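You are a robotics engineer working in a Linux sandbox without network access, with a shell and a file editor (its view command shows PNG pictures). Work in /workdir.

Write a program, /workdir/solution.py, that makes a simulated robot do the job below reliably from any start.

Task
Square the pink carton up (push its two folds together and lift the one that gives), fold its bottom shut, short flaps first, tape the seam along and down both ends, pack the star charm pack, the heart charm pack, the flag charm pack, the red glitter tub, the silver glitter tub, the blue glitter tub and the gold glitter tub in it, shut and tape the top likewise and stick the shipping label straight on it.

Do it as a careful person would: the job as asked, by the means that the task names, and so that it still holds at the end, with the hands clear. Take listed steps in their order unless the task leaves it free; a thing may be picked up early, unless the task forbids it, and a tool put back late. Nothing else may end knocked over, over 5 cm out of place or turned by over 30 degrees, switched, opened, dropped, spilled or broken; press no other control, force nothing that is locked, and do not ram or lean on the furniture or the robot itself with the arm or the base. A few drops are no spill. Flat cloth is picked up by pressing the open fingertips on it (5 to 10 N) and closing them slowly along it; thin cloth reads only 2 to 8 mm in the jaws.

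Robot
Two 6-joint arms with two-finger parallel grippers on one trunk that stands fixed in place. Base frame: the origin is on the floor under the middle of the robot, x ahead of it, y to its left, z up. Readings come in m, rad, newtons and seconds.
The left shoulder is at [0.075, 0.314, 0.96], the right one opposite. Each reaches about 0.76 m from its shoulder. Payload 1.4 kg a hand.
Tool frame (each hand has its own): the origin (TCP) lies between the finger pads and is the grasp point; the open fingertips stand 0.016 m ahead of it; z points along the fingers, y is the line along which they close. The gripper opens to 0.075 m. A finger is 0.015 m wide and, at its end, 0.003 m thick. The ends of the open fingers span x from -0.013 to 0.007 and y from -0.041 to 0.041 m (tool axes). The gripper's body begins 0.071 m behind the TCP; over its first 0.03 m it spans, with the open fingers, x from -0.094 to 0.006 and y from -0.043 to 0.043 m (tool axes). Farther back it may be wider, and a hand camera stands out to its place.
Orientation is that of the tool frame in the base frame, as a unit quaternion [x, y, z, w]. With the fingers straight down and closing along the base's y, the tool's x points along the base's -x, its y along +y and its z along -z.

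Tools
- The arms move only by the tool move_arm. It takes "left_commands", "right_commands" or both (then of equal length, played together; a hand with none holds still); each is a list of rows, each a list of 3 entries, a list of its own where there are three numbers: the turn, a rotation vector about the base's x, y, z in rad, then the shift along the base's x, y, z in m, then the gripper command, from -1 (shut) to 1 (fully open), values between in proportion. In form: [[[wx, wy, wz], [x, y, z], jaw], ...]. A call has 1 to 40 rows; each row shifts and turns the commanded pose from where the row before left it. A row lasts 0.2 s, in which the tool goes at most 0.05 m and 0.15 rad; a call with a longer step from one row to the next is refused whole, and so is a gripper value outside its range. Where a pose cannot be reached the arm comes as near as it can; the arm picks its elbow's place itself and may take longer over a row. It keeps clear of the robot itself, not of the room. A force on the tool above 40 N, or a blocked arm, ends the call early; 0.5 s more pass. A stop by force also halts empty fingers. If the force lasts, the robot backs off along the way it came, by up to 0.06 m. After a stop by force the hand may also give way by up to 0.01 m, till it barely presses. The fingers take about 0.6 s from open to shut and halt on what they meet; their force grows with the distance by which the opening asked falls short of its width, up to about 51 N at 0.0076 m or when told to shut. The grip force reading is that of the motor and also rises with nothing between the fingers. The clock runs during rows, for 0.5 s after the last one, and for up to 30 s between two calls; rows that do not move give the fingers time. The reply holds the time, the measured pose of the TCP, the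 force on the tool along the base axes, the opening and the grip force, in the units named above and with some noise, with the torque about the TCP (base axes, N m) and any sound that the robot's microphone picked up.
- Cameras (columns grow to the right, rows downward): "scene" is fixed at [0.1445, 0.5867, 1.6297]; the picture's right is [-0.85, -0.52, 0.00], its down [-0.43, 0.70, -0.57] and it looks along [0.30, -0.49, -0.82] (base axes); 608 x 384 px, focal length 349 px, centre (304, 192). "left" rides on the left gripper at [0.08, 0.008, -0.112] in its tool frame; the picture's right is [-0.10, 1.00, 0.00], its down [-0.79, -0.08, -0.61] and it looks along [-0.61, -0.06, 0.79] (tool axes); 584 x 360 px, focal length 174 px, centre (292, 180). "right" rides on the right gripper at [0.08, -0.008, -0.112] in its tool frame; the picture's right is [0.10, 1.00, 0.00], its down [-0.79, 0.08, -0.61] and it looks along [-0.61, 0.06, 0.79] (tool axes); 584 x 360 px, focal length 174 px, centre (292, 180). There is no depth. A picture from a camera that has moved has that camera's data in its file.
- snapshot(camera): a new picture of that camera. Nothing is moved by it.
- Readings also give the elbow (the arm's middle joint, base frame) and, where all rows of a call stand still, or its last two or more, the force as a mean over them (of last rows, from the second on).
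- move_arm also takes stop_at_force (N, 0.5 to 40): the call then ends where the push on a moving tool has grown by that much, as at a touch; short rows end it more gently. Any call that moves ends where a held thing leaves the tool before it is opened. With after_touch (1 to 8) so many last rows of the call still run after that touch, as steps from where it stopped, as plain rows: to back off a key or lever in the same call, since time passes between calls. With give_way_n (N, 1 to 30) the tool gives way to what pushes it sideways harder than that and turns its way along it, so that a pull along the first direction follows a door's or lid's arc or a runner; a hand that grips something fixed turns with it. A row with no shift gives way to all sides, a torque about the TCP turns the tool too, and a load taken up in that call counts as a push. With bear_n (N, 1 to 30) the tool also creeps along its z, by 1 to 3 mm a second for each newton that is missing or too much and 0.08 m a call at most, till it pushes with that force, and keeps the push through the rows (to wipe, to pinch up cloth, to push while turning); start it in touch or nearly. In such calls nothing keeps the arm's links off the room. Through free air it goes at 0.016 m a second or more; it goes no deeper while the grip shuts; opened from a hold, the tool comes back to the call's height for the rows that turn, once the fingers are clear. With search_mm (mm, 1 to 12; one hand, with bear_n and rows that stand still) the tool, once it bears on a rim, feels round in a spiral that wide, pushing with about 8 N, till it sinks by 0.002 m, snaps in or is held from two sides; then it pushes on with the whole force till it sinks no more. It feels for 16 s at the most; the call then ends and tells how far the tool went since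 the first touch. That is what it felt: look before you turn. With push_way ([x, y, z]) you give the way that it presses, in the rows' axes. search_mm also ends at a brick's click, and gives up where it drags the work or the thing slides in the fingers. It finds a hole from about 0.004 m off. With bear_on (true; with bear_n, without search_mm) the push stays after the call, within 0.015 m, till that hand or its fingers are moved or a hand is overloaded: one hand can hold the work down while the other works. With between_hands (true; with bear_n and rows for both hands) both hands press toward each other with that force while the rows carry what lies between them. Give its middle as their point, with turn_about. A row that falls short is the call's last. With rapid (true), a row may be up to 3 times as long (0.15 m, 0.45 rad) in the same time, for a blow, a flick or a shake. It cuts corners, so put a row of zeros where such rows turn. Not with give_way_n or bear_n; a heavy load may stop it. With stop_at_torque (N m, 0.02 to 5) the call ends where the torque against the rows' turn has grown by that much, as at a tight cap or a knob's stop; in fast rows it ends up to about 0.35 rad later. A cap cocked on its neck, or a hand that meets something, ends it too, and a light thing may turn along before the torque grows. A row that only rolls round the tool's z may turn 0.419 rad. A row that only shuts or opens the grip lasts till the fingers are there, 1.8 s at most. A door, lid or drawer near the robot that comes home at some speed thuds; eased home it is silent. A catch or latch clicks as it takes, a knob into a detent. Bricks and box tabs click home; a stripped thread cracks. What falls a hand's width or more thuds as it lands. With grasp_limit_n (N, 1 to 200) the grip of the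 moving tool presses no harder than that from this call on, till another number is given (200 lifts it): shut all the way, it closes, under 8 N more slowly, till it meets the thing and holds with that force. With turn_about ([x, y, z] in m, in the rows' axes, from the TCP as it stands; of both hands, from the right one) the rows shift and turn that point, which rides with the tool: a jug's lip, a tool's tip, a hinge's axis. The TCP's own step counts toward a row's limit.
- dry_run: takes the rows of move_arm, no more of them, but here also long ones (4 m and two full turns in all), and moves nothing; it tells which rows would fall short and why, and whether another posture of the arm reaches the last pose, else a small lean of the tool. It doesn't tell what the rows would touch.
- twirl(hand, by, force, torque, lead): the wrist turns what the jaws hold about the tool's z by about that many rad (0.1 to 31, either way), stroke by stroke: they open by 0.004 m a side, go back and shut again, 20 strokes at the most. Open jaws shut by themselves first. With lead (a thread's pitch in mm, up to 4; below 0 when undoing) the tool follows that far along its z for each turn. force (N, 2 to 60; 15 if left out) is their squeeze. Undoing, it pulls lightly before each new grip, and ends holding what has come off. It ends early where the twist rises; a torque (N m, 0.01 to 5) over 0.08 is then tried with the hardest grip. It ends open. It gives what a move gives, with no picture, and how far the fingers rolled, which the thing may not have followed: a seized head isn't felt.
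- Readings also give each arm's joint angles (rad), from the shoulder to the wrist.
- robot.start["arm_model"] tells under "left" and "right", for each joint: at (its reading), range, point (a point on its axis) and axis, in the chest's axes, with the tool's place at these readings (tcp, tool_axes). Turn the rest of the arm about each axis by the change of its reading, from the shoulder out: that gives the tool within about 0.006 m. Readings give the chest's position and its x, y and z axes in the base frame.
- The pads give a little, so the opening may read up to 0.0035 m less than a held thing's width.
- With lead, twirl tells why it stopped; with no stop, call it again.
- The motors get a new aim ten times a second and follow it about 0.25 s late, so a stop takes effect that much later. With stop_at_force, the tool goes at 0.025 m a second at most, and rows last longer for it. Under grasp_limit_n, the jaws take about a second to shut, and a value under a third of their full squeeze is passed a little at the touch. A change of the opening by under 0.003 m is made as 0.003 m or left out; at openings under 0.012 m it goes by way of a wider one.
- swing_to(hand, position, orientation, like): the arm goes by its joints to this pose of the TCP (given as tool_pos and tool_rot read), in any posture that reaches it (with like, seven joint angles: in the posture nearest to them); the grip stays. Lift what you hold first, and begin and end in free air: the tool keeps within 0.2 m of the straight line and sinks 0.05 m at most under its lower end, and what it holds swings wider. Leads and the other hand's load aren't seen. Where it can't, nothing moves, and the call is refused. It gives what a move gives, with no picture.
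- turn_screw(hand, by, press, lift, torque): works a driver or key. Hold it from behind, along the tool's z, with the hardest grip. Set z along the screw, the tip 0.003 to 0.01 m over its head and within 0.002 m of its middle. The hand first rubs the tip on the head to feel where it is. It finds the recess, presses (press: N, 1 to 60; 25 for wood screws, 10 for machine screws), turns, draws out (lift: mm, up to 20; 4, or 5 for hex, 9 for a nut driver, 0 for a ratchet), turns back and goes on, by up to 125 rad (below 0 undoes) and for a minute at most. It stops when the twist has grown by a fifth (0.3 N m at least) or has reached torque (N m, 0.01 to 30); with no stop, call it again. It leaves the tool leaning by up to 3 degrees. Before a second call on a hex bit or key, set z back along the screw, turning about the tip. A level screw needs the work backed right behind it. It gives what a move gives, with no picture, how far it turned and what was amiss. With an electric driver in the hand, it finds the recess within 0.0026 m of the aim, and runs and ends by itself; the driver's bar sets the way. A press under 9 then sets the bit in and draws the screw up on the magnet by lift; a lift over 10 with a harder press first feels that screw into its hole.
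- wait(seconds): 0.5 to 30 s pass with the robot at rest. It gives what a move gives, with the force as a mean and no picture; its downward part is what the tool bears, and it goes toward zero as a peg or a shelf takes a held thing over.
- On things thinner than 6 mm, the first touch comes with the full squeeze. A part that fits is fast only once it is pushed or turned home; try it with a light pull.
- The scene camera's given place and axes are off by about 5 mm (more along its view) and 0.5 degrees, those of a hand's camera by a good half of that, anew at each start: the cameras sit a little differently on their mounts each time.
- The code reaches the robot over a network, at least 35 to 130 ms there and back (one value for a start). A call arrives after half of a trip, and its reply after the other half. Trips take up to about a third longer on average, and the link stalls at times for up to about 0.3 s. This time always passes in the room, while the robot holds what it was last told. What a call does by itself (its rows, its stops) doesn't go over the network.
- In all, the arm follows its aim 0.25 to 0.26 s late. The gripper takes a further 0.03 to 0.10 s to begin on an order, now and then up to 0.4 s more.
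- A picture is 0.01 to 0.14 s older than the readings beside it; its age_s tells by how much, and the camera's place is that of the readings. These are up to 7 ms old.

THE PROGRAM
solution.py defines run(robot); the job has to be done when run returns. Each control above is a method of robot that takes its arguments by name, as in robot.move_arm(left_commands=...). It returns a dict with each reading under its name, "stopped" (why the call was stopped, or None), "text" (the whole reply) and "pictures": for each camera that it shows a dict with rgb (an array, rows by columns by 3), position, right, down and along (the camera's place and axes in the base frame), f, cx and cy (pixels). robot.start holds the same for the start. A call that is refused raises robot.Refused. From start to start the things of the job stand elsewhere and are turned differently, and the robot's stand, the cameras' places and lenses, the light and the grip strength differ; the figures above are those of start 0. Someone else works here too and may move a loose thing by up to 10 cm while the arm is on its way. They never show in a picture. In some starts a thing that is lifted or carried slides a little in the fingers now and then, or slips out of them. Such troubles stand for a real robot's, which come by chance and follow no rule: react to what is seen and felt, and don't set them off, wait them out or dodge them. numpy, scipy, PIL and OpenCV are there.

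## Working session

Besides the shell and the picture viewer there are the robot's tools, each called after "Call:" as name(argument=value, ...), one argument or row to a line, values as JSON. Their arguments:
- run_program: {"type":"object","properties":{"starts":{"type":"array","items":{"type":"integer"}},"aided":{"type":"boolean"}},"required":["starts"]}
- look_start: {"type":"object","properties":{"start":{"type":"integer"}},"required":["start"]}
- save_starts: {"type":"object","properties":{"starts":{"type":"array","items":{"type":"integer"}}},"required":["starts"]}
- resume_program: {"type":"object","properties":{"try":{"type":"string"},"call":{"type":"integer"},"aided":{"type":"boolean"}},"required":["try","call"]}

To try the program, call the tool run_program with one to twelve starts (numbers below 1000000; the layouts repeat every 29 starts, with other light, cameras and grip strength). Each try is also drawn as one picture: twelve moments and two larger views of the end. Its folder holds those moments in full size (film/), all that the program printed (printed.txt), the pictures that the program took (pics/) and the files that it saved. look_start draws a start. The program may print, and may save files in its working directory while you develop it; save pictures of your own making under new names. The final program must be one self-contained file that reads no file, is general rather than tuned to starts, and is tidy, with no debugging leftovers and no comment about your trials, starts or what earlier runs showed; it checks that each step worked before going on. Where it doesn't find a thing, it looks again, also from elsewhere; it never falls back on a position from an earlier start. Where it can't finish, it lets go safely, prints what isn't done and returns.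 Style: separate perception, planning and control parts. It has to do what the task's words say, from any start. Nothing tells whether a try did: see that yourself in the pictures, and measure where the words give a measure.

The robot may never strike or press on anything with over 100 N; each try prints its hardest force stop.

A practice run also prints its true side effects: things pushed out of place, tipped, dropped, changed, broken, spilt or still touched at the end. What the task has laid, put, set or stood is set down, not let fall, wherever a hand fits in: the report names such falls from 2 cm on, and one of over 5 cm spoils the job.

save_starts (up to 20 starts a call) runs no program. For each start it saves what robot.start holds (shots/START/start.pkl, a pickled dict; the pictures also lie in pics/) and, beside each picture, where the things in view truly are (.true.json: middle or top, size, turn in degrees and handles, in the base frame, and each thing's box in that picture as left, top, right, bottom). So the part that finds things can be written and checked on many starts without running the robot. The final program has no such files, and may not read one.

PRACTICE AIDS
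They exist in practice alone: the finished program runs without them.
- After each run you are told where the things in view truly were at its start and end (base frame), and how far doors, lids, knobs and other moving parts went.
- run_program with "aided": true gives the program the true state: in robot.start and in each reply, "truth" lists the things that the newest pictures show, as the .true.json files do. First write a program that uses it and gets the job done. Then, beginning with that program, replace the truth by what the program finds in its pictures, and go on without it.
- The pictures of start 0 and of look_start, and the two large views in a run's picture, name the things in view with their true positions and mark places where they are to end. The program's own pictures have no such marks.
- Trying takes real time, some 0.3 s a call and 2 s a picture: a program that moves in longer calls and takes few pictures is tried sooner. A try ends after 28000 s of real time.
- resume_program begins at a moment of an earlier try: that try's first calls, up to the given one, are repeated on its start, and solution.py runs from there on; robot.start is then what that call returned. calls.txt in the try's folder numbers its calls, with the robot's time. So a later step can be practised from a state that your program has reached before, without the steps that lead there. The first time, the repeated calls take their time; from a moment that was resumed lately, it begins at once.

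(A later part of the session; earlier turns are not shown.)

```bash
cd /workdir; cat probe_gun.py; for s in 15 23 11 24 21 5 18 3 9 0 14 26; do echo "=== $s"; grep -n -E "^==|TROUBLE|Traceback|lost gun|Error|not done|NOT" runs/062_start$s/printed.txt | cut -c1-200 | head -20; done
```

```text
import sys; sys.path.insert(0,'/workdir')
from dev import *
def run(robot):
    d=Dev(robot,verbose=('retrieve','peel'),peek=('retrieve',),limit=330); job=d.job; g=job.gunner; rig=job.rig
    rng=np.random.default_rng(startno())
    def drop(rolls):
        sc=job.eyes.scene
        g.take_for_taping(job.keep_out())
        for k in range(3000):
            roll=rng.choice(rolls); G=upright((sc.front+rng.uniform(0.12,0.22),rng.uniform(-0.62,-0.48)),rng.uniform(-180,180),TABLE+rng.uniform(0.03,0.06))@Gun.lying(roll,rng.uniform(-15,15))
            T=G@g.held
            if merit('right',[T,backed(T,0.06)],sc.solids(),0.075)>0.3 and clearance(Gun.spheres(G),sc.solids('table'))>0.03: break
        print('DROP',k,roll,I(G[:3,3],1e3),round(bearing(G[:,0])))
        g.go({'right':T}); rig.hands['right'].carry(); g.held=None
        rig.move({'right':OPEN},hold=3); rig.move({'right':backed(T,0.06)},hold=3)
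    def report():
        job.rig.travel(REST,job.eyes.scene.solids()); d.robot.snapshot(camera='scene'); t=d.robot.truth['blue tape gun']; print('GUN',t['centre'],t['yaw'],t['tilt'],'home',I(job.eyes.scene.home[:3,3],1e3),round(bearing(job.eyes.scene.home[:,0])))
    def retrieve(): g.retrieve(job.keep_out()); report()
    sets=[(-130,-120,120,130),(-90,90,-75,75)]; k=startno()%2
    d.run(steps=[('find the things',job.eyes.survey),('aside',job.gun_aside),('drop 1',lambda:drop(sets[k])),('retrieve 1',retrieve),('drop 2',lambda:drop(sets[1-k])),('retrieve 2',retrieve),
       ('back',lambda:(g.put_back(),report())),('peel',job.labeller.peel)])
=== 15
2:   lost gun [0, 0, 0, 0, 0, 0, 0, 0, 0, 0, 0, 0, 0, 0, 0, 0, 0, 0, 0, 0] (529,-646,769) y7 roll 0 true [0.529, -0.644, 0.769] y8.0 t0
5:== 1 find the things: t=86.2 call 45
7:== 2 aside: t=87.3 call 46
13:== 3 drop 1: t=123.5 call 71
15:## TROUBLE call 74 t=127 retrieve 1: the right hand can't reach where it has to go ['retrieve:327', 'lost_gun:167', 'tour:21', 'travel:215', 'expect:18']
34:## TROUBLE call 87 t=141 retrieve 1: the right hand can't reach where it has to go ['recover:80', 'retrieve:327', 'lost_gun:167', 'tour:21', 'travel:215']
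53:## TROUBLE call 100 t=157 retrieve 1: the right hand can't reach where it has to go ['recover:80', 'retrieve:327', 'lost_gun:167', 'tour:21', 'travel:215']
71:## TROUBLE call 113 t=173 retrieve 1: the right hand can't reach where it has to go ['recover:80', 'retrieve:327', 'lost_gun:167', 'tour:21', 'travel:215']
72:TROUBLE retrieve 1 : the right hand can't reach where it has to go @ ['persist:86', 'recover:80', 'retrieve:327', 'lost_gun:167']
=== 23
2:   lost gun [0, 0, 0, 0, 0, 0, 0, 0, 0, 0, 0, 0, 0, 0, 0, 0, 0, 0, 0, 0] (542,-635,769) y11 roll 0 true [0.545, -0.633, 0.769] y12.0 t0
5:== 1 find the things: t=85.0 call 45
9:== 2 aside: t=103.5 call 60
13:== 3 drop 1: t=123.6 call 71
15:## TROUBLE call 74 t=127 retrieve 1: the right hand can't reach where it has to go ['retrieve:327', 'lost_gun:167', 'tour:21', 'travel:215', 'expect:18']
26:## TROUBLE call 87 t=140 retrieve 1: the right hand can't reach where it has to go ['recover:80', 'retrieve:327', 'lost_gun:167', 'tour:21', 'travel:215']
37:## TROUBLE call 100 t=156 retrieve 1: the right hand can't reach where it has to go ['recover:80', 'retrieve:327', 'lost_gun:167', 'tour:21', 'travel:215']
47:## TROUBLE call 113 t=171 retrieve 1: the right hand can't reach where it has to go ['recover:80', 'retrieve:327', 'lost_gun:167', 'tour:21', 'travel:215']
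48:TROUBLE retrieve 1 : the right hand can't reach where it has to go @ ['persist:86', 'recover:80', 'retrieve:327', 'lost_gun:167']
=== 11
2:   lost gun [0, 0, 0, 0, 0, 0, 0, 0, 0, 0, 0, 0, 0, 0, 0, 0, 0, 0, 0, 0] (478,-517,769) y9 roll 0 true [0.478, -0.515, 0.769] y10.0 t0
5:== 1 find the things: t=84.7 call 45
9:== 2 aside: t=101.5 call 60
13:== 3 drop 1: t=122.3 call 71
15:## TROUBLE call 74 t=128 retrieve 1: the right hand can't reach where it has to go ['retrieve:327', 'lost_gun:167', 'tour:21', 'travel:215', 'expect:18']
26:## TROUBLE call 87 t=140 retrieve 1: the right hand can't reach where it has to go ['recover:80', 'retrieve:327', 'lost_gun:167', 'tour:21', 'travel:215']
37:## TROUBLE call 100 t=154 retrieve 1: the right hand can't reach where it has to go ['recover:80', 'retrieve:327', 'lost_gun:167', 'tour:21', 'travel:215']
48:## TROUBLE call 113 t=169 retrieve 1: the right hand can't reach where it has to go ['recover:80', 'retrieve:327', 'lost_gun:167', 'tour:21', 'travel:215']
49:TROUBLE retrieve 1 : the right hand can't reach where it has to go @ ['persist:86', 'recover:80', 'retrieve:327', 'lost_gun:167']
=== 24
2:   lost gun [0, 0, 0, 0, 0, 0, 0, 0, 0, 0, 0, 0, 0, 0, 0, 0, 0, 0, 0, 0] (666,-644,769) y-4 roll 0 true [0.668, -0.645, 0.769] y-3.0 t0
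5:== 1 find the things: t=85.0 call 45
7:== 2 aside: t=86.1 call 46
13:## TROUBLE call 67 t=115 drop 1: the right hand can't reach where it has to go ['go:19', 'travel:215', 'expect:18']
27:## TROUBLE call 97 t=156 drop 1: the right hand can't reach where it has to go ['take_for_taping:233', 'carry_to:277', 'swing:314', 'lost_gun:167', 'tour:21']
40:## TROUBLE call 120 t=187 drop 1: the right hand can't reach where it has to go ['take_for_taping:233', 'carry_to:277', 'swing:314', 'lost_gun:167', 'tour:21']
53:## TROUBLE call 143 t=217 drop 1: the right hand can't reach where it has to go ['take_for_taping:233', 'carry_to:277', 'swing:314', 'lost_gun:167', 'tour:21']
54:TROUBLE drop 1 : the right hand can't reach where it has to go @ ['persist:87', '<lambda>:20', 'drop:8', 'take_for_taping:233']
=== 21
2:   lost gun [0, 0, 0, 0, 0, 0, 0, 0, 0, 0, 0, 0, 0, 0, 0, 0, 0, 0, 0, 0] (655,-613,769) y-5 roll 0 true [0.657, -0.611, 0.769] y-4.0 t0
5:== 1 find the things: t=88.0 call 45
7:== 2 aside: t=89.2 call 46
13:== 3 drop 1: t=129.3 call 71
15:## TROUBLE call 74 t=134 retrieve 1: the right hand can't reach where it has to go ['retrieve:327', 'lost_gun:167', 'tour:21', 'travel:215', 'expect:18']
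26:## TROUBLE call 87 t=147 retrieve 1: the right hand can't reach where it has to go ['recover:80', 'retrieve:327', 'lost_gun:167', 'tour:21', 'travel:215']
37:## TROUBLE call 100 t=162 retrieve 1: the right hand can't reach where it has to go ['recover:80', 'retrieve:327', 'lost_gun:167', 'tour:21', 'travel:215']
48:## TROUBLE call 113 t=178 retrieve 1: the right hand can't reach where it has to go ['recover:80', 'retrieve:327', 'lost_gun:167', 'tour:21', 'travel:215']
49:TROUBLE retrieve 1 : the right hand can't reach where it has to go @ ['persist:86', 'recover:80', 'retrieve:327', 'lost_gun:167']
=== 5
2:   lost gun [0, 0, 0, 0, 0, 0, 0, 0, 0, 0, 0, 0, 0, 0, 0, 0, 0, 0, 0, 0] (594,-585,769) y4 roll 0 true [0.595, -0.586, 0.769] y4.0 t0
5:== 1 find the things: t=83.5 call 45
9:== 2 aside: t=101.0 call 60
13:== 3 drop 1: t=121.3 call 71
15:## TROUBLE call 74 t=125 retrieve 1: the right hand can't reach where it has to go ['retrieve:327', 'lost_gun:167', 'tour:21', 'travel:215', 'expect:18']
29:## TROUBLE call 87 t=138 retrieve 1: the right hand can't reach where it has to go ['recover:80', 'retrieve:327', 'lost_gun:167', 'tour:21', 'travel:215']
42:## TROUBLE call 100 t=153 retrieve 1: the right hand can't reach where it has to go ['recover:80', 'retrieve:327', 'lost_gun:167', 'tour:21', 'travel:215']
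55:## TROUBLE call 113 t=168 retrieve 1: the right hand can't reach where it has to go ['recover:80', 'retrieve:327', 'lost_gun:167', 'tour:21', 'travel:215']
56:TROUBLE retrieve 1 : the right hand can't reach where it has to go @ ['persist:86', 'recover:80', 'retrieve:327', 'lost_gun:167']
=== 18
2:   lost gun [0, 0, 0, 0, 0, 0, 0, 0, 0, 0, 0, 0, 0, 0, 0, 0, 0, 0, 0, 0] (503,-516,769) y2 roll 0 true [0.504, -0.517, 0.769] y2.0 t0
5:== 1 find the things: t=84.1 call 45
7:== 2 aside: t=85.2 call 46
13:## TROUBLE call 67 t=114 drop 1: the right hand can't reach where it has to go ['go:19', 'travel:215', 'expect:18']
25:## TROUBLE call 90 t=149 drop 1: the right hand can't reach where it has to go ['go:19', 'travel:215', 'expect:18']
37:## TROUBLE call 113 t=185 drop 1: the right hand can't reach where it has to go ['go:19', 'travel:215', 'expect:18']
49:## TROUBLE call 136 t=220 drop 1: the right hand can't reach where it has to go ['go:19', 'travel:215', 'expect:18']
50:TROUBLE drop 1 : the right hand can't reach where it has to go @ ['persist:87', '<lambda>:20', 'drop:14', 'go:19']
=== 3
2:   lost gun [0, 0, 0, 0, 0, 0, 0, 0, 0, 0, 0, 0, 0, 0, 0, 0, 0, 0, 0, 0] (508,-553,769) y5 roll 0 true [0.507, -0.551, 0.769] y6.0 t0
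5:== 1 find the things: t=88.3 call 45
7:== 2 aside: t=89.5 call 46
13:== 3 drop 1: t=132.1 call 71
15:## TROUBLE call 74 t=136 retrieve 1: the right hand can't reach where it has to go ['retrieve:327', 'lost_gun:167', 'tour:21', 'travel:215', 'expect:18']
26:## TROUBLE call 87 t=149 retrieve 1: the right hand can't reach where it has to go ['recover:80', 'retrieve:327', 'lost_gun:167', 'tour:21', 'travel:215']
37:## TROUBLE call 100 t=164 retrieve 1: the right hand can't reach where it has to go ['recover:80', 'retrieve:327', 'lost_gun:167', 'tour:21', 'travel:215']
48:## TROUBLE call 113 t=178 retrieve 1: the right hand can't reach where it has to go ['recover:80', 'retrieve:327', 'lost_gun:167', 'tour:21', 'travel:215']
49:TROUBLE retrieve 1 : the right hand can't reach where it has to go @ ['persist:86', 'recover:80', 'retrieve:327', 'lost_gun:167']
=== 9
2:   lost gun [0, 0, 0, 0, 0, 0, 0, 0, 0, 0, 0, 0, 0, 0, 0, 0, 0, 0, 0, 0] (522,-534,769) y-1 roll 0 true [0.522, -0.533, 0.769] y-1.0 t0
5:== 1 find the things: t=84.6 call 45
9:== 2 aside: t=102.1 call 60
13:== 3 drop 1: t=122.9 call 71
15:## TROUBLE call 74 t=127 retrieve 1: the right hand can't reach where it has to go ['retrieve:327', 'lost_gun:167', 'tour:21', 'travel:215', 'expect:18']
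27:## TROUBLE call 87 t=139 retrieve 1: the right hand can't reach where it has to go ['recover:80', 'retrieve:327', 'lost_gun:167', 'tour:21', 'travel:215']
39:## TROUBLE call 100 t=153 retrieve 1: the right hand can't reach where it has to go ['recover:80', 'retrieve:327', 'lost_gun:167', 'tour:21', 'travel:215']
51:## TROUBLE call 113 t=167 retrieve 1: the right hand can't reach where it has to go ['recover:80', 'retrieve:327', 'lost_gun:167', 'tour:21', 'travel:215']
52:TROUBLE retrieve 1 : the right hand can't reach where it has to go @ ['persist:86', 'recover:80', 'retrieve:327', 'lost_gun:167']
=== 0
2:   lost gun [0, 0, 0, 0, 0, 0, 0, 0, 0, 0, 0, 0, 0, 0, 0, 0, 0, 0, 0, 0] (470,-425,769) y10 roll 0 true [0.471, -0.424, 0.769] y11.0 t0
5:== 1 find the things: t=85.5 call 45
9:== 2 aside: t=102.5 call 60
13:## TROUBLE call 67 t=114 drop 1: the right hand can't reach where it has to go ['go:19', 'travel:215', 'expect:18']
24:## TROUBLE call 90 t=150 drop 1: the right hand can't reach where it has to go ['go:19', 'travel:215', 'expect:18']
35:## TROUBLE call 113 t=185 drop 1: the right hand can't reach where it has to go ['go:19', 'travel:215', 'expect:18']
46:## TROUBLE call 136 t=222 drop 1: the right hand can't reach where it has to go ['go:19', 'travel:215', 'expect:18']
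47:TROUBLE drop 1 : the right hand can't reach where it has to go @ ['persist:87', '<lambda>:20', 'drop:14', 'go:19']
=== 14
2:   lost gun [0, 0, 0, 0, 0, 0, 0, 0, 0, 0, 0, 0, 0, 0, 0, 0, 0, 0, 0, 0] (536,-701,769) y3 roll 0 true [0.538, -0.698, 0.769] y4.0 t0
5:== 1 find the things: t=83.3 call 45
7:== 2 aside: t=84.4 call 46
12:## TROUBLE call 65 t=113 drop 1: the right hand can't reach where it has to go ['take_for_taping:234', 'take:208', 'gun:161', 'lost_gun:167', 'tour:21']
31:## TROUBLE call 79 t=136 drop 1: the right hand can't reach where it has to go ['take_for_taping:234', 'take:208', 'gun:161', 'lost_gun:167', 'tour:21']
50:## TROUBLE call 93 t=161 drop 1: the right hand can't reach where it has to go ['take_for_taping:234', 'take:208', 'gun:161', 'lost_gun:167', 'tour:21']
69:## TROUBLE call 107 t=186 drop 1: the right hand can't reach where it has to go ['take_for_taping:234', 'take:208', 'gun:161', 'lost_gun:167', 'tour:21']
70:TROUBLE drop 1 : the right hand can't reach where it has to go @ ['persist:87', '<lambda>:20', 'drop:8', 'take_for_taping:234']
=== 26
2:   lost gun [0, 0, 0, 0, 0, 0, 0, 0, 0, 0, 0, 0, 0, 0, 0, 0, 0, 0, 0, 0] (474,-582,769) y3 roll 0 true [0.48, -0.58, 0.769] y5.0 t0
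5:== 1 find the things: t=87.3 call 45
9:== 2 aside: t=105.8 call 60
13:## TROUBLE call 67 t=118 drop 1: the right hand can't reach where it has to go ['go:19', 'travel:215', 'expect:18']
27:## TROUBLE call 90 t=155 drop 1: the right hand can't reach where it has to go ['go:19', 'travel:215', 'expect:18']
41:## TROUBLE call 113 t=191 drop 1: the right hand can't reach where it has to go ['go:19', 'travel:215', 'expect:18']
55:## TROUBLE call 136 t=229 drop 1: the right hand can't reach where it has to go ['go:19', 'travel:215', 'expect:18']
56:TROUBLE drop 1 : the right hand can't reach where it has to go @ ['persist:87', '<lambda>:20', 'drop:14', 'go:19']
```

```bash
cd /workdir; cat prog/h_eyes.py; cat runs/062_start23/printed.txt | cut -c1-220 | head -40
```

```text
from g_rig import *

# ---------------------------------------------------------------------------------------------------------------------
# Looking: moving the cameras to where they can see, and keeping the scene up to date
# ---------------------------------------------------------------------------------------------------------------------

LABEL_AREA = (0.45, -0.2), (0.85, 0.35)


class Eyes:
    def __init__(self, rig, optics):
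        self.rig, self.optics, self.scene, self.latest = rig, optics, None, []

    def view(self, camera, hide_loads=True):
        arms = np.vstack([self.rig.spheres(hand, hide_loads) for hand in HANDS if hand != camera])
        return self.optics.view(camera, self.rig.snapshot(camera), self.rig.opening(camera) if camera in HANDS else 0, arms)

    def tour(self, hand, poses, solids):
        views = []
        for T in poses:
            self.rig.travel({hand: T}, solids, OPEN)
            views.append(self.view(hand))
        self.rig.travel({hand: REST[hand]}, solids)
        return views

    def survey(self):
        """Calibrates the arms on the flat carton and finds everything."""
        self.rig.travel(REST, UNSURVEYED, OPEN)
        views = [self.view("scene")]
        for hand, above in zip(HANDS, (OVER_GOODS, OVER_GUN)):
            views += self.tour(hand, [ARMS[hand].pose(vec(*q)) for q in CALIBRATION[hand]] + above, UNSURVEYED)
        guess = search_carton(views[:1], Carton(vec(0.45, -0.18), -90, 88, standing=False), 0.18, 30)
        carton, agreement = self.optics.calibrate(views, fit_carton(views[:1], guess, 0, 0)[0])
        expect(agreement > 0.7, "the flat carton is not found")
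        self.rig.set_biases(self.optics.biases)
        gun = find_gun(views, [0])
        expect(gun is not None, "the tape gun is not found")
        label, score = find_thing(views, LABEL, *LABEL_AREA)
        expect(score > 0.5, "the shipping label is not found")
        front, side = table_edges(views)
        goods = find_goods(views, GOODS, front, [label.place])
        known = [carton.solid(), *Gun.solids(gun), *feeder(label), *(thing.solid() for thing in goods.values())]
        self.scene = Scene(carton, goods, gun, gun, label, front, side, find_clutter(views, front, side, known) + feeder(label))

    def carton(self, guess, hands=HANDS, lean=6.0, loose=()):
        """Looks at the carton with the fixed camera and from the given hands, which go to where they see it well.

        `loose` names the flaps whose angles are to be measured.
        """
        scene = self.scene
        scene.carton, scene.becoming = guess, (scene.carton, *scene.becoming)[:4]
        self.rig.travel({hand: vantage(hand, guess, scene.solids()) for hand in hands}, scene.solids())
        views = self.latest = [self.view(camera) for camera in ("scene", *hands)]
        doubts = [12 if side in loose else 2 for side in SIDES]
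        carton, fit = fit_carton(views, guess, lean, doubts)
        if fit.agreement < 0.75:
            other = fit_carton(views, search_carton(views, guess, 0.12, 30), lean, doubts)
            carton, fit = max((carton, fit), other, key=lambda found: found[1].count)
        for again in (True, False):
            fitted, carton = carton, carton.folded(**{side: flap_angle(views, carton, side, guess.angle(side)) for side in loose})
            if not again or max(abs(np.subtract(carton.flaps, fitted.flaps))) < 9:
                break
            carton, fit = fit_carton(views, carton, lean, 2)
        expect(fit.agreement > 0.45, "the carton is not seen as it should be")
        scene.carton, scene.becoming = carton, ()
        self.follow_goods()
        return carton

    def carton_anew(self, hands):
        """Finds the carton wherever it has got to, in whichever of its possible shapes."""
        scene = self.scene
        self.rig.travel({hand: REST[hand] for hand in hands}, scene.solids() + [shape.solid() for shape in scene.becoming])
        views = [self.view(camera) for camera in ("scene", *hands)]
        found = [fit_carton(views, guess, 12, [12 if side in shape.loose() else 1 for side in SIDES])
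                 for shape in (scene.carton, *scene.becoming) for guess in (shape, search_carton(views, shape, 0.12, 45))]
        best = max(found, key=lambda option: option[1].count * option[1].agreement)[0]
        self.carton(best, hands, lean=8, loose=best.loose())

    def glance(self, *hands):
        """The carton as seen from where the hands are now, or None if it isn't about where it was."""
        self.latest = [self.view(camera) for camera in ("scene", *hands)]
        carton, fit = fit_carton(self.latest, self.scene.carton, 0, 3)
        return carton if fit.agreement > 0.5 else None

    def follow_goods(self):
        """Notes where goods near the carton now stand if the latest views show them moved; tells whether any were."""
        scene, moved = self.scene, False
        views = [view.without(scene.carton.parts()) for view in self.latest]
        for kind, thing in list(scene.goods.items()):
            taken = [other.place for other in (scene.label, *scene.goods.values()) if other is not thing]
            near = clearance(footprint(thing), scene.working_room()) < 0.11 and not thing.fallen
            if near and find_thing(views, kind, thing.place - 0.02, thing.place + 0.02, taken)[1] < 0.55:
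                seen, score = find_thing(views, kind, thing.place - 0.1, thing.place + 0.1, taken)
                if score > 0.72:
                    scene.goods[kind], moved = seen, True
        return moved

    def check_unmoved(self, *hands):
        """Makes sure, before the hands touch the carton, that it and the goods near it still stand where they did."""
        carton = self.glance(*hands)
        expect(carton is not None and np.linalg.norm(carton.place - self.scene.carton.place) < 0.012, "the carton has been moved")
        expect(not self.follow_goods(), "some of the goods have been moved")

    def goods(self, kinds):
        """Looks for goods whose place is not known: on the table, in the open carton, and lastly for any that have fallen over."""
        def lost():
            return [kind for kind in kinds if kind in scene.missing()]

        scene = self.scene
        for kind in kinds:
            scene.goods.pop(kind, None)
        self.rig.travel(REST, scene.solids())
        views = [self.view("scene")]
        tall = scene.carton.parts() + [solid.corners() for solid in scene.clutter if solid.corners()[:, 2].max() > TABLE + 0.15]
        for hand, poses in (("left", OVER_GOODS), ("right", [vantage("right", scene.carton, scene.solids())])):
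            views += self.tour(hand, [T for T in poses if merit(hand, [T], scene.solids(), 0.075) > 0.5], scene.solids())
            taken = [thing.place for thing in (scene.label, *scene.goods.values(), *scene.decoys)]
            for thing in find_goods([view.without(tall) for view in views], lost(), scene.front, taken).values():
                scene.recognise(thing)
            if not lost():
                return
        if scene.carton.floored and scene.carton.standing:
            scene.packed += tuple(self.inside(lost()))
        for kind in lost():
            scene.goods[kind] = self.fallen(kind, views)

    def fallen(self, kind, views):
        """A thing that lies on the table in a way in which it isn't recognised, as a hand sees it from above."""
        scene = self.scene
        known = scene.solids("table")[len(STAND):]
        for place, _ in find_lumps(views, vec(scene.front + 0.005, -0.35), vec(scene.front + 0.42, scene.side - 0.005), known)[:3]:
            hand, T = overhead(place, scene.solids())
            low = np.maximum(place - 0.07, (scene.front + 0.005, -1))
            for found in find_lumps(self.tour(hand, [T], scene.solids()), low, place + 0.07, known):
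                if np.linalg.norm(found[0] - place) < 0.035:
                    return Thing(kind, *found, fallen=True)
        raise Trouble(f"the {kind.name} is not found")

    def inside(self, kinds):
        """Those of the goods that are seen to stand in the open carton."""
        carton, solids = self.scene.carton, self.scene.solids()
        self.rig.travel({"left": REST["left"], "right": over_carton("right", carton, solids)}, solids, OPEN)
        taken = [Stowage.way(carton, kind)[-1][:2, 3] for kind in self.scene.packed]
        views, span = [self.view("right")], vec(0.07, 0.1)
        return [kind for kind in kinds if find_thing(views, kind, carton.place - span, carton.place + span, taken, TABLE + Stowage.FLOOR)[1] > 0.55]

    def thing(self, hand, thing):
        """A thing as a hand above it sees it: about where it was, unless it plainly stands farther off; or None."""
        if thing.fallen:
            return thing
        views, taken = [self.view(hand)], [other.place for other in self.scene.goods.values() if other.kind != thing.kind]
        seen, score = find_thing(views, thing.kind, thing.place - 0.02, thing.place + 0.02, taken)
        if score < 0.75 and (moved := find_thing(views, thing.kind, thing.place - 0.11, thing.place + 0.11, taken))[1] > 0.8:
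            seen, score = moved
        turn = wrap(seen.yaw - thing.yaw, thing.kind.symmetry) if thing.kind.symmetry else 0.0
        return replace(seen, yaw=thing.yaw + turn) if score > 0.52 else None

    def gun(self, guess):
        """Looks at the gun under the right hand, and farther round if it isn't there."""
        seen = gun_near([self.view("right")], guess)
        self.scene.gun = self.lost_gun() if seen is None else seen
        expect(Gun.attitude(self.scene.gun) == Gun.attitude(guess), "the tape gun has fallen over")

    def lost_gun(self):
        """The pose of the gun, wherever and however it lies, as it is seen from all round and then from above."""
        solids = self.scene.solids()
        views = [self.view("scene"), *self.tour("right", ROUND_GUN + OVER_GUN[:1], solids)]
        G = find_gun(views, Gun.ATTITUDES)
        if G is not None:
            hand, T = overhead(apply(G, Gun.GRIP)[:2], solids + Gun.solids(G))
            G = find_gun(views + self.tour(hand, [T], solids + Gun.solids(G)), Gun.ATTITUDES)
        expect(G is not None, "the tape gun is not found")
        return G

    def label(self):
        """Looks closely at the label on its feeder, and farther round if it isn't there."""
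        scene = self.scene
        target = vec(*scene.label.place, TABLE + LABEL.height)
        options = [eye(target, 0.23, pointing(yaw, pitch)) for pitch in (30, 40, 50) for yaw in (-15, -30)]
        self.rig.travel({"left": max(options, key=lambda T: merit("left", [T], scene.solids(), 0.075))}, scene.solids(), OPEN)
        label, score = find_thing([self.view("left")], LABEL, scene.label.place - 0.02, scene.label.place + 0.02)
        if score < 0.5:
            label, score = find_thing([self.view("scene"), *self.tour("left", OVER_GOODS, scene.solids())], LABEL, *LABEL_AREA)
        expect(score > 0.5, "the shipping label is not found")
        scene.label = label

    def label_on_feeder(self):
        """Tells whether the left hand, which is above the dark feeder, still sees white on it."""
        view, label = self.view("left"), self.scene.label
        rgb, seen = view.lookup(apply(upright(label.place, wrap(label.yaw, 180)), grid((0, -0.022), (0.04, 0.024), LABEL.height, 0.004)))
        return seen.any() and (rgb[seen].min(1) > 0.7 * view.table_grey()).mean() > 0.5

    def label_on(self, carton):
        """The label on the carton's top as the latest views of the carton show it, or None."""
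        place = Sticker.place(carton)[:3, 3]
        label, score = find_thing(self.latest, LABEL, place[:2] - 0.02, place[:2] + 0.02, base=place[2] - LABEL.height)
        return label if score > 0.5 else None
   carton [0] (527,-274) y-86 l88 f(0,0,0,0) a0.97 n116  | 
   lost gun [0, 0, 0, 0, 0, 0, 0, 0, 0, 0, 0, 0, 0, 0, 0, 0, 0, 0, 0, 0] (542,-635,769) y11 roll 0 true [0.545, -0.633, 0.769] y12.0 t0
   shipping label [0, 0, 0] (674,0) s0.96 None

== 1 find the things: t=85.0 call 45
   gun [21] (548,-631,769) y12 d(7,2,0) err(3,2,0) 0.1
   gun [22] (415,-735,769) y10 d(0,-1,0) err(0,0,0) -0.3

== 2 aside: t=103.5 call 60
   gun [23] (411,-738,769) y9 d(-5,-3,0) err(-4,-3,0) -0.7
DROP 1 -75 (474,-589,856) 78

== 3 drop 1: t=123.6 call 71

## TROUBLE call 74 t=127 retrieve 1: the right hand can't reach where it has to go ['retrieve:327', 'lost_gun:167', 'tour:21', 'travel:215', 'expect:18']
Trying again: the right hand can't reach where it has to go.
[129] back_off:52 l(297,425,1047) e(2,3,-1) F(-1,-3,-2) w75 r(445,-330,1090) e(3,2,3) F(-4,-1,-3) w75 | C(529,-267,742) y-86 t0 bw=178
   carton [26, 27, 28] (527,-268) y-86 l90 f(-1,1,0,0) a0.94 n263 err(-2,-1,0) -0.3 | C(529,-267,742) y-86 t0 bw=178
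   carton [26, 27, 28] (527,-268) y-86 l90 f(-1,1,0,0) a0.94 n263 err(-2,-1,0) -0.3 | C(529,-267,742) y-86 t0 bw=178
   carton [29, 30, 31] (528,-268) y-87 l89 f(-1,3,0,0) a0.92 n289 err(-1,-1,0) -0.5 | C(529,-267,742) y-86 t0 bw=178
   star charm pack [29, 30, 31] (475,-26) s0.79 err(-4,-7) -3 z0.753 t0
   flag charm pack [29, 30, 31] (573,-40) s0.88 err(-3,-4) 2 z0.753 t0
   red glitter tub [29, 30, 31] (419,44) s0.54 err(-1,-2) 0 z0.758 t0
   red glitter tub [29, 30, 31] (419,44) s0.54 err(-1,-2) 0 z0.758 t0

## TROUBLE call 87 t=140 retrieve 1: the right hand can't reach where it has to go ['recover:80', 'retrieve:327', 'lost_gun:167', 'tour:21', 'travel:215']
Trying again: the right hand can't reach where it has to go.
[142] back_off:52 l(433,-171,990) e(2,-3,0) F(-3,2,-2) w75 r(440,-334,1087) e(4,0,1) F(-4,0,-3) w75 | C(529,-267,742) y-86 t0 bw=178
   carton [34, 35, 36] (526,-268) y-86 l90 f(-2,3,0,1) a0.93 n263 err(-3,-1,0) -0.3 | C(529,-267,742) y-86 t0 bw=178
   carton [34, 35, 36] (526,-268) y-86 l90 f(-2,3,0,1) a0.93 n263 err(-3,-1,0) -0.3 | C(529,-267,742) y-86 t0 bw=178
   carton [37, 38, 39] (527,-268) y-86 l89 f(-2,4,0,2) a0.93 n298 err(-2,-1,0) -0.4 | C(529,-267,742) y-86 t0 bw=178
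   star charm pack [37, 38, 39] (474,-26) s0.79 err(-5,-7) -3 z0.753 t0
   flag charm pack [37, 38, 39] (573,-40) s0.88 err(-3,-4) 2 z0.753 t0
   red glitter tub [37, 38, 39] (419,45) s0.54 err(-1,-1) 0 z0.758 t0
   red glitter tub [37, 38, 39] (419,45) s0.54 err(-1,-1) 0 z0.758 t0

## TROUBLE call 100 t=156 retrieve 1: the right hand can't reach where it has to go ['recover:80', 'retrieve:327', 'lost_gun:167', 'tour:21', 'travel:215']
Trying again: the right hand can't reach where it has to go.
[157] back_off:52 l(430,-175,995) e(2,-5,4) F(-6,7,-3) w75 r(439,-335,1086) e(3,-1,2) F(-4,1,-4) w75 | C(529,-267,742) y-86 t0 bw=178
   carton [42, 43, 44] (525,-268) y-86 l90 f(-2,4,0,2) a0.91 n255 err(-4,-1,0) -0.3 | C(529,-267,742) y-86 t0 bw=178
```

```bash
cd /workdir; cat prog/g_rig.py; cat prog/e_routes.py
```

```text
from f_poses import *
from scipy.spatial.transform import Rotation

# ---------------------------------------------------------------------------------------------------------------------
# Control: the two soft arms, moved by true poses and by the forces they are to exert
# ---------------------------------------------------------------------------------------------------------------------

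NO_PUSH = np.zeros(3)
OPEN, SHUT = 1.0, -1.0


class Trouble(Exception):
    """A step did not work."""


def expect(condition, complaint):
    if not condition:
        raise Trouble(complaint)


def read_pose(reply, hand):
    return frame(reply[hand + "_tool_pos"], Rotation.from_quat(reply[hand + "_tool_rot"]).as_matrix())


def jaw_for(opening):
    return float(np.clip(opening / 0.0375 - 1, -1, 1))


class Hand:
    """What one hand is told to do: its true pose (aim), its jaw and its push; `sent` is the pose the robot holds."""

    def __init__(self, arm, bias, read, opening):
        self.arm, self.bias, self.trim = arm, bias, np.zeros(6)
        self.aim, self.sent, self.jaw, self.push = bias.true(read), read, jaw_for(opening), NO_PUSH
        self.lapsed, self.adrift = None, True
        self.carry()

    def carry(self, load=(), weight=0.0, balance=TIP, point=TIP):
        """Declares the spheres round a load, its weight, its centre of mass and the point that pushes."""
        self.load, self.weight, self.balance, self.point = load, weight, balance, point

    def effort(self, T, push):
        """The joint torques that bear the load and exert the push."""
        if not self.weight and not push.any():
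            return np.zeros(6)
        q = self.arm.solve(T)[0]
        return self.arm.torques(q, self.point, push) + self.arm.torques(q, self.balance, self.weight * Z)

    def command(self, T, push):
        """The pose to send so that the soft, offset joints come to T under that effort."""
        return self.bias.read(T, self.trim + self.effort(T, push) * (1 / Arm.STIFFNESS + Arm.FLEX))

    def steps(self, rows):
        """The rows of move_arm that lead through the given absolute rows."""
        steps, self.lapsed = [], None
        for sent, self.jaw, self.aim, self.push in rows:
            distance, angle = gap(self.sent, sent)
            sent = blend(self.sent, sent, 1 / max(1, distance / 0.0499, angle / 0.1499))
            steps.append([rotvec(sent[:3, :3] @ self.sent[:3, :3].T).tolist(),
                          (sent[:3, 3] - self.sent[:3, 3]).tolist(), float(self.jaw)])
            self.sent = sent
        return steps

    def states(self, legs):
        """The (pose, jaw, push) after each leg; a leg is a pose, a jaw value, a push or a tuple of these."""
        states = [(self.aim, self.jaw, self.push)]
        for leg in legs if isinstance(legs, list) else [legs]:
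            parts = {np.ndim(part): part for part in (leg if isinstance(leg, tuple) else [leg])}
            pose, jaw, push = states[-1]
            states.append((parts.get(2, pose), parts.get(0, jaw), parts.get(1, NO_PUSH if 2 in parts else push)))
        return states


class Rig:
    """Moves the arms and takes pictures."""

    def __init__(self, robot, biases):
        self.robot, self.now, self.heard = robot, robot.start, ""
        self.hands = {name: Hand(ARMS[name], biases[name], read_pose(self.now, name), self.opening(name)) for name in HANDS}

    def pose(self, name):
        hand = self.hands[name]
        return hand.bias.true(read_pose(self.now, name), -Arm.FLEX * hand.effort(hand.aim, hand.push))

    def aim(self, name):
        return self.hands[name].aim

    def lag(self, name):
        return self.pose(name)[:3, 3] - self.aim(name)[:3, 3]

    def opening(self, name):
        return self.now[name + "_width"]

    def grips(self, name):
        """Tells whether something keeps the fingers wider than they are told to be."""
        return jaw_for(self.opening(name) - 0.001) > self.hands[name].jaw

    def support(self, name):
        """The force with which a hand is pushed up."""
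        return self.now[name + "_contact_force"][2]

    def spheres(self, name, loaded=True):
        return spheres_at(name, self.aim(name), self.opening(name), self.hands[name].load if loaded else ())

    def set_biases(self, biases):
        for name, hand in self.hands.items():
            hand.aim, hand.bias = biases[name].true(hand.bias.read(hand.aim)), biases[name]
            hand.arm.base = hand.bias.arm.base + hand.bias.shift

    def rows(self, plans, speed, turn):
        """Rows (sent pose, jaw, aim, push) for plans with equally many legs, which the hands run in step."""
        rows = {name: [] for name in plans}
        sent = {name: self.hands[name].sent for name in plans}
        for index in range(1, len(next(iter(plans.values())))):
            count, extra = 1, {}
            for name, states in plans.items():
                hand, (A, _, a), (B, _, b) = self.hands[name], states[index - 1], states[index]
                extra[name] = inv(hand.command(A, a)) @ sent[name]
                fine = [sent[name]] + [hand.command(blend(A, B, s), a + s * (b - a)) for s in (1 / 3, 2 / 3, 1)]
                distance, angle = 3 * np.max(list(map(gap, fine, fine[1:])), 0)
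                count = max(count, distance / 0.046, angle / 0.138, *(vec(*gap(A, B)) / vec(speed, turn) / 0.2))
            count = int(np.ceil(count - 1e-6))
            for name, states in plans.items():
                (A, _, a), (B, jaw, b) = states[index - 1], states[index]
                for s in np.arange(1, count + 1) / count:
                    T, push = blend(A, B, s), a + s * (b - a)
                    sent[name] = self.hands[name].command(T, push) @ blend(extra[name], np.eye(4), s)
                    rows[name].append((sent[name], jaw, T, push))
        return rows

    def move(self, legs, speed=0.23, turn=0.69, hold=0):
        """Runs the legs given for each hand, then `hold` rows at rest; raises Trouble if the robot ends them early."""
        plans = {name: self.hands[name].states(legs[name]) for name in legs}
        if len({len(states) for states in plans.values()}) == 1:
            rows = self.rows(plans, speed, turn)
        else:
            rows = {name: self.rows({name: states}, speed, turn)[name] for name, states in plans.items()}
        count = max(map(len, rows.values())) + hold
        self.play({name: own + own[-1:] * (count - len(own)) for name, own in rows.items()}, count)

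    def play(self, rows, count):
        first = 0
        while first < count:
            for name, hand in self.hands.items():
                if name not in rows and hand.lapsed is not None:
                    rows[name] = [hand.lapsed] * count
            commands = {name + "_commands": self.hands[name].steps(rows[name][first:first + 40]) for name in rows}
            self.now = self.robot.move_arm(**commands)
            self.heard += " " + str(self.now.get("heard", ""))
            why = self.now["stopped"] or next((key for key in self.now if "out of reach" in key), "")
            if not why:
                first += 40
                continue
            harmless = "left the tool" in why and not any(len(hand.load) for hand in self.hands.values())
            for name, hand in self.hands.items():
                if name not in rows:
                    hand.lapsed = (hand.sent, hand.jaw, hand.aim, hand.push)
                elif not harmless:
                    hand.aim, hand.push, hand.trim = self.pose(name), NO_PUSH, np.zeros(6)
                hand.sent, hand.adrift = read_pose(self.now, name), True
            if not harmless:
                raise Trouble("the arm was stopped: " + why)
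            row = re.search(r"row (\d+)", why)
            first = min(first + (int(row[1]) - 1 if row else 39), count - 1)

    def correct(self, *names, gain=0.8):
        """Leans the next commands against what the joints lag behind, up to a bounded effort."""
        for name in names:
            hand = self.hands[name]
            lag = hand.arm.solve(hand.aim)[0] - hand.arm.solve(self.pose(name))[0]
            hand.trim = np.clip(hand.trim + gain * lag, -Arm.EFFORT / Arm.STIFFNESS, Arm.EFFORT / Arm.STIFFNESS)

    def relax(self, *names):
        for name in names or HANDS:
            self.hands[name].trim = np.zeros(6)

    def slacken(self):
        """Gives up every push and aim: the hands are to stay where they are."""
        for name, hand in self.hands.items():
            hand.aim, hand.push, hand.trim, hand.lapsed = self.pose(name), NO_PUSH, np.zeros(6), None

    def track(self, legs, **pace):
        """Moves and then corrects the lag, so that a path of such moves is held under load."""
        self.move(legs, **pace)
        self.correct(*legs)

    def touch_down(self, names, depth):
        """Lowers hands in small steps, each till it is felt to bear on something; tells whether all do within a depth."""
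        free = {name: self.support(name) for name in names}
        for _ in range(round(depth / 0.002)):
            self.move({name: shifted(self.aim(name), -0.002 * Z) for name in free})
            free = {name: force for name, force in free.items() if self.support(name) < force + 6}
            if not free:
                return True
        return False

    def anchor(self, name):
        """In free air, makes the pose that the robot holds known again after a stop."""
        hand = self.hands[name]
        if hand.adrift:
            sent = hand.command(hand.aim, NO_PUSH)
            try:
                self.now = self.robot.swing_to(hand=name, position=sent[:3, 3].tolist(),
                                               orientation=Rotation.from_matrix(sent[:3, :3]).as_quat().tolist())
            except self.robot.Refused:
                return
            hand.sent, hand.lapsed, hand.adrift = sent, None, bool(self.now["stopped"])

    def travel(self, goals, solids, jaw=None):
        """Takes one or both hands to poses in free air, round the solids and each other."""
        self.relax(*goals)
        legs = {}
        for name, goal in goals.items():
            hand, other, goal = self.hands[name], OTHER[name], drawn_in(name, goal)
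            expect(room(name, goal) > 0, f"the {name} hand can't reach where it has to go")
            opening = self.opening(name) if jaw is None else (jaw + 1) * 0.0375
            obstacle = self.spheres(other) if other not in goals else None
            legs[name], _ = route(name, hand.aim, goal, solids, opening, hand.load, obstacle)
            if jaw is not None:
                legs[name][0] = (legs[name][0], jaw)
        self.move(legs, hold=1)
        for name in goals:
            self.anchor(name)

    def snapshot(self, camera):
        return self.robot.snapshot(camera=camera)["pictures"][camera]
from d_finders import *

# ---------------------------------------------------------------------------------------------------------------------
# Planning: ways through free air
# ---------------------------------------------------------------------------------------------------------------------

TABLE_TOP = Solid(frame(), (0.1, -1.5, 0.0), (1.5, 1.5, TABLE))
STAND = [Solid(frame(), (-0.5, -0.5, 0.0), (0.165, 0.5, 0.89)), Solid(frame(), (-0.3, -0.37, 0.0), (0.04, 0.37, 1.04))]
FURNITURE = [TABLE_TOP, *STAND]
ROW_SHIFT, ROW_TURN = 0.041, 0.123


def clearance(own, solids, other=None):
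    """The least room between spheres and the solids or another set of spheres."""
    least = min((solid.distance(own[:, :3]) - own[:, 3]).min() for solid in solids)
    if other is not None:
        apart = np.linalg.norm(own[:, None, :3] - other[:, :3], axis=2) - own[:, 3:] - other[:, 3]
        least = min(least, apart.min())
    return least


def route(hand, start, goal, solids, opening, load=(), other=None, margin=0.03):
    """Poses that lead from start to goal by the joints, with the arm raised as much as the obstacles ask for,
    and how much of the wanted room is missing on the way."""
    arm = ARMS[hand]
    a, b = arm.solve(start)[0], arm.solve(goal)[0]

    def free(q):
        return min(clearance(balls(hand, q, opening, load), solids, other), arm.outreach(q) - 0.02)

    s = np.linspace(0, 1, 33)
    first, last = min(margin, free(a) - 0.002), min(margin, free(b) - 0.002)
    wanted = np.minimum(np.interp(s, [0.05, 0.2], [first, margin]), np.interp(s, [0.8, 0.95], [margin, last]))
    missing, way = np.inf, None
    for rise, delay in [(0, 0)] + list(itertools.product((0.07, 0.14, 0.22, 0.32, 0.45, 0.6), (0, 0.2))):
        along = np.clip((s - delay) / (1 - 2 * delay), 0, 1)
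        path = a + np.outer(along * along * (3 - 2 * along) if delay else along, b - a)
        path[:, 1] -= rise * np.sin(np.pi * s).clip(0) ** 0.7
        short = max(room - free(q) for room, q in zip(wanted, path))
        if short < missing - 0.002:
            missing, way = short, path
        if missing <= 0:
            break
    poses = [arm.pose(q) for q in way]
    length = np.cumsum([0] + [max(shift / ROW_SHIFT, turn / ROW_TURN) for shift, turn in map(gap, poses, poses[1:])])
    marks = np.linspace(0, length[-1], int(np.ceil(length[-1])) + 1)[1:-1]
    return [arm.pose(vec(*(np.interp(mark, length, joint) for joint in way.T))) for mark in marks] + [goal], missing
```

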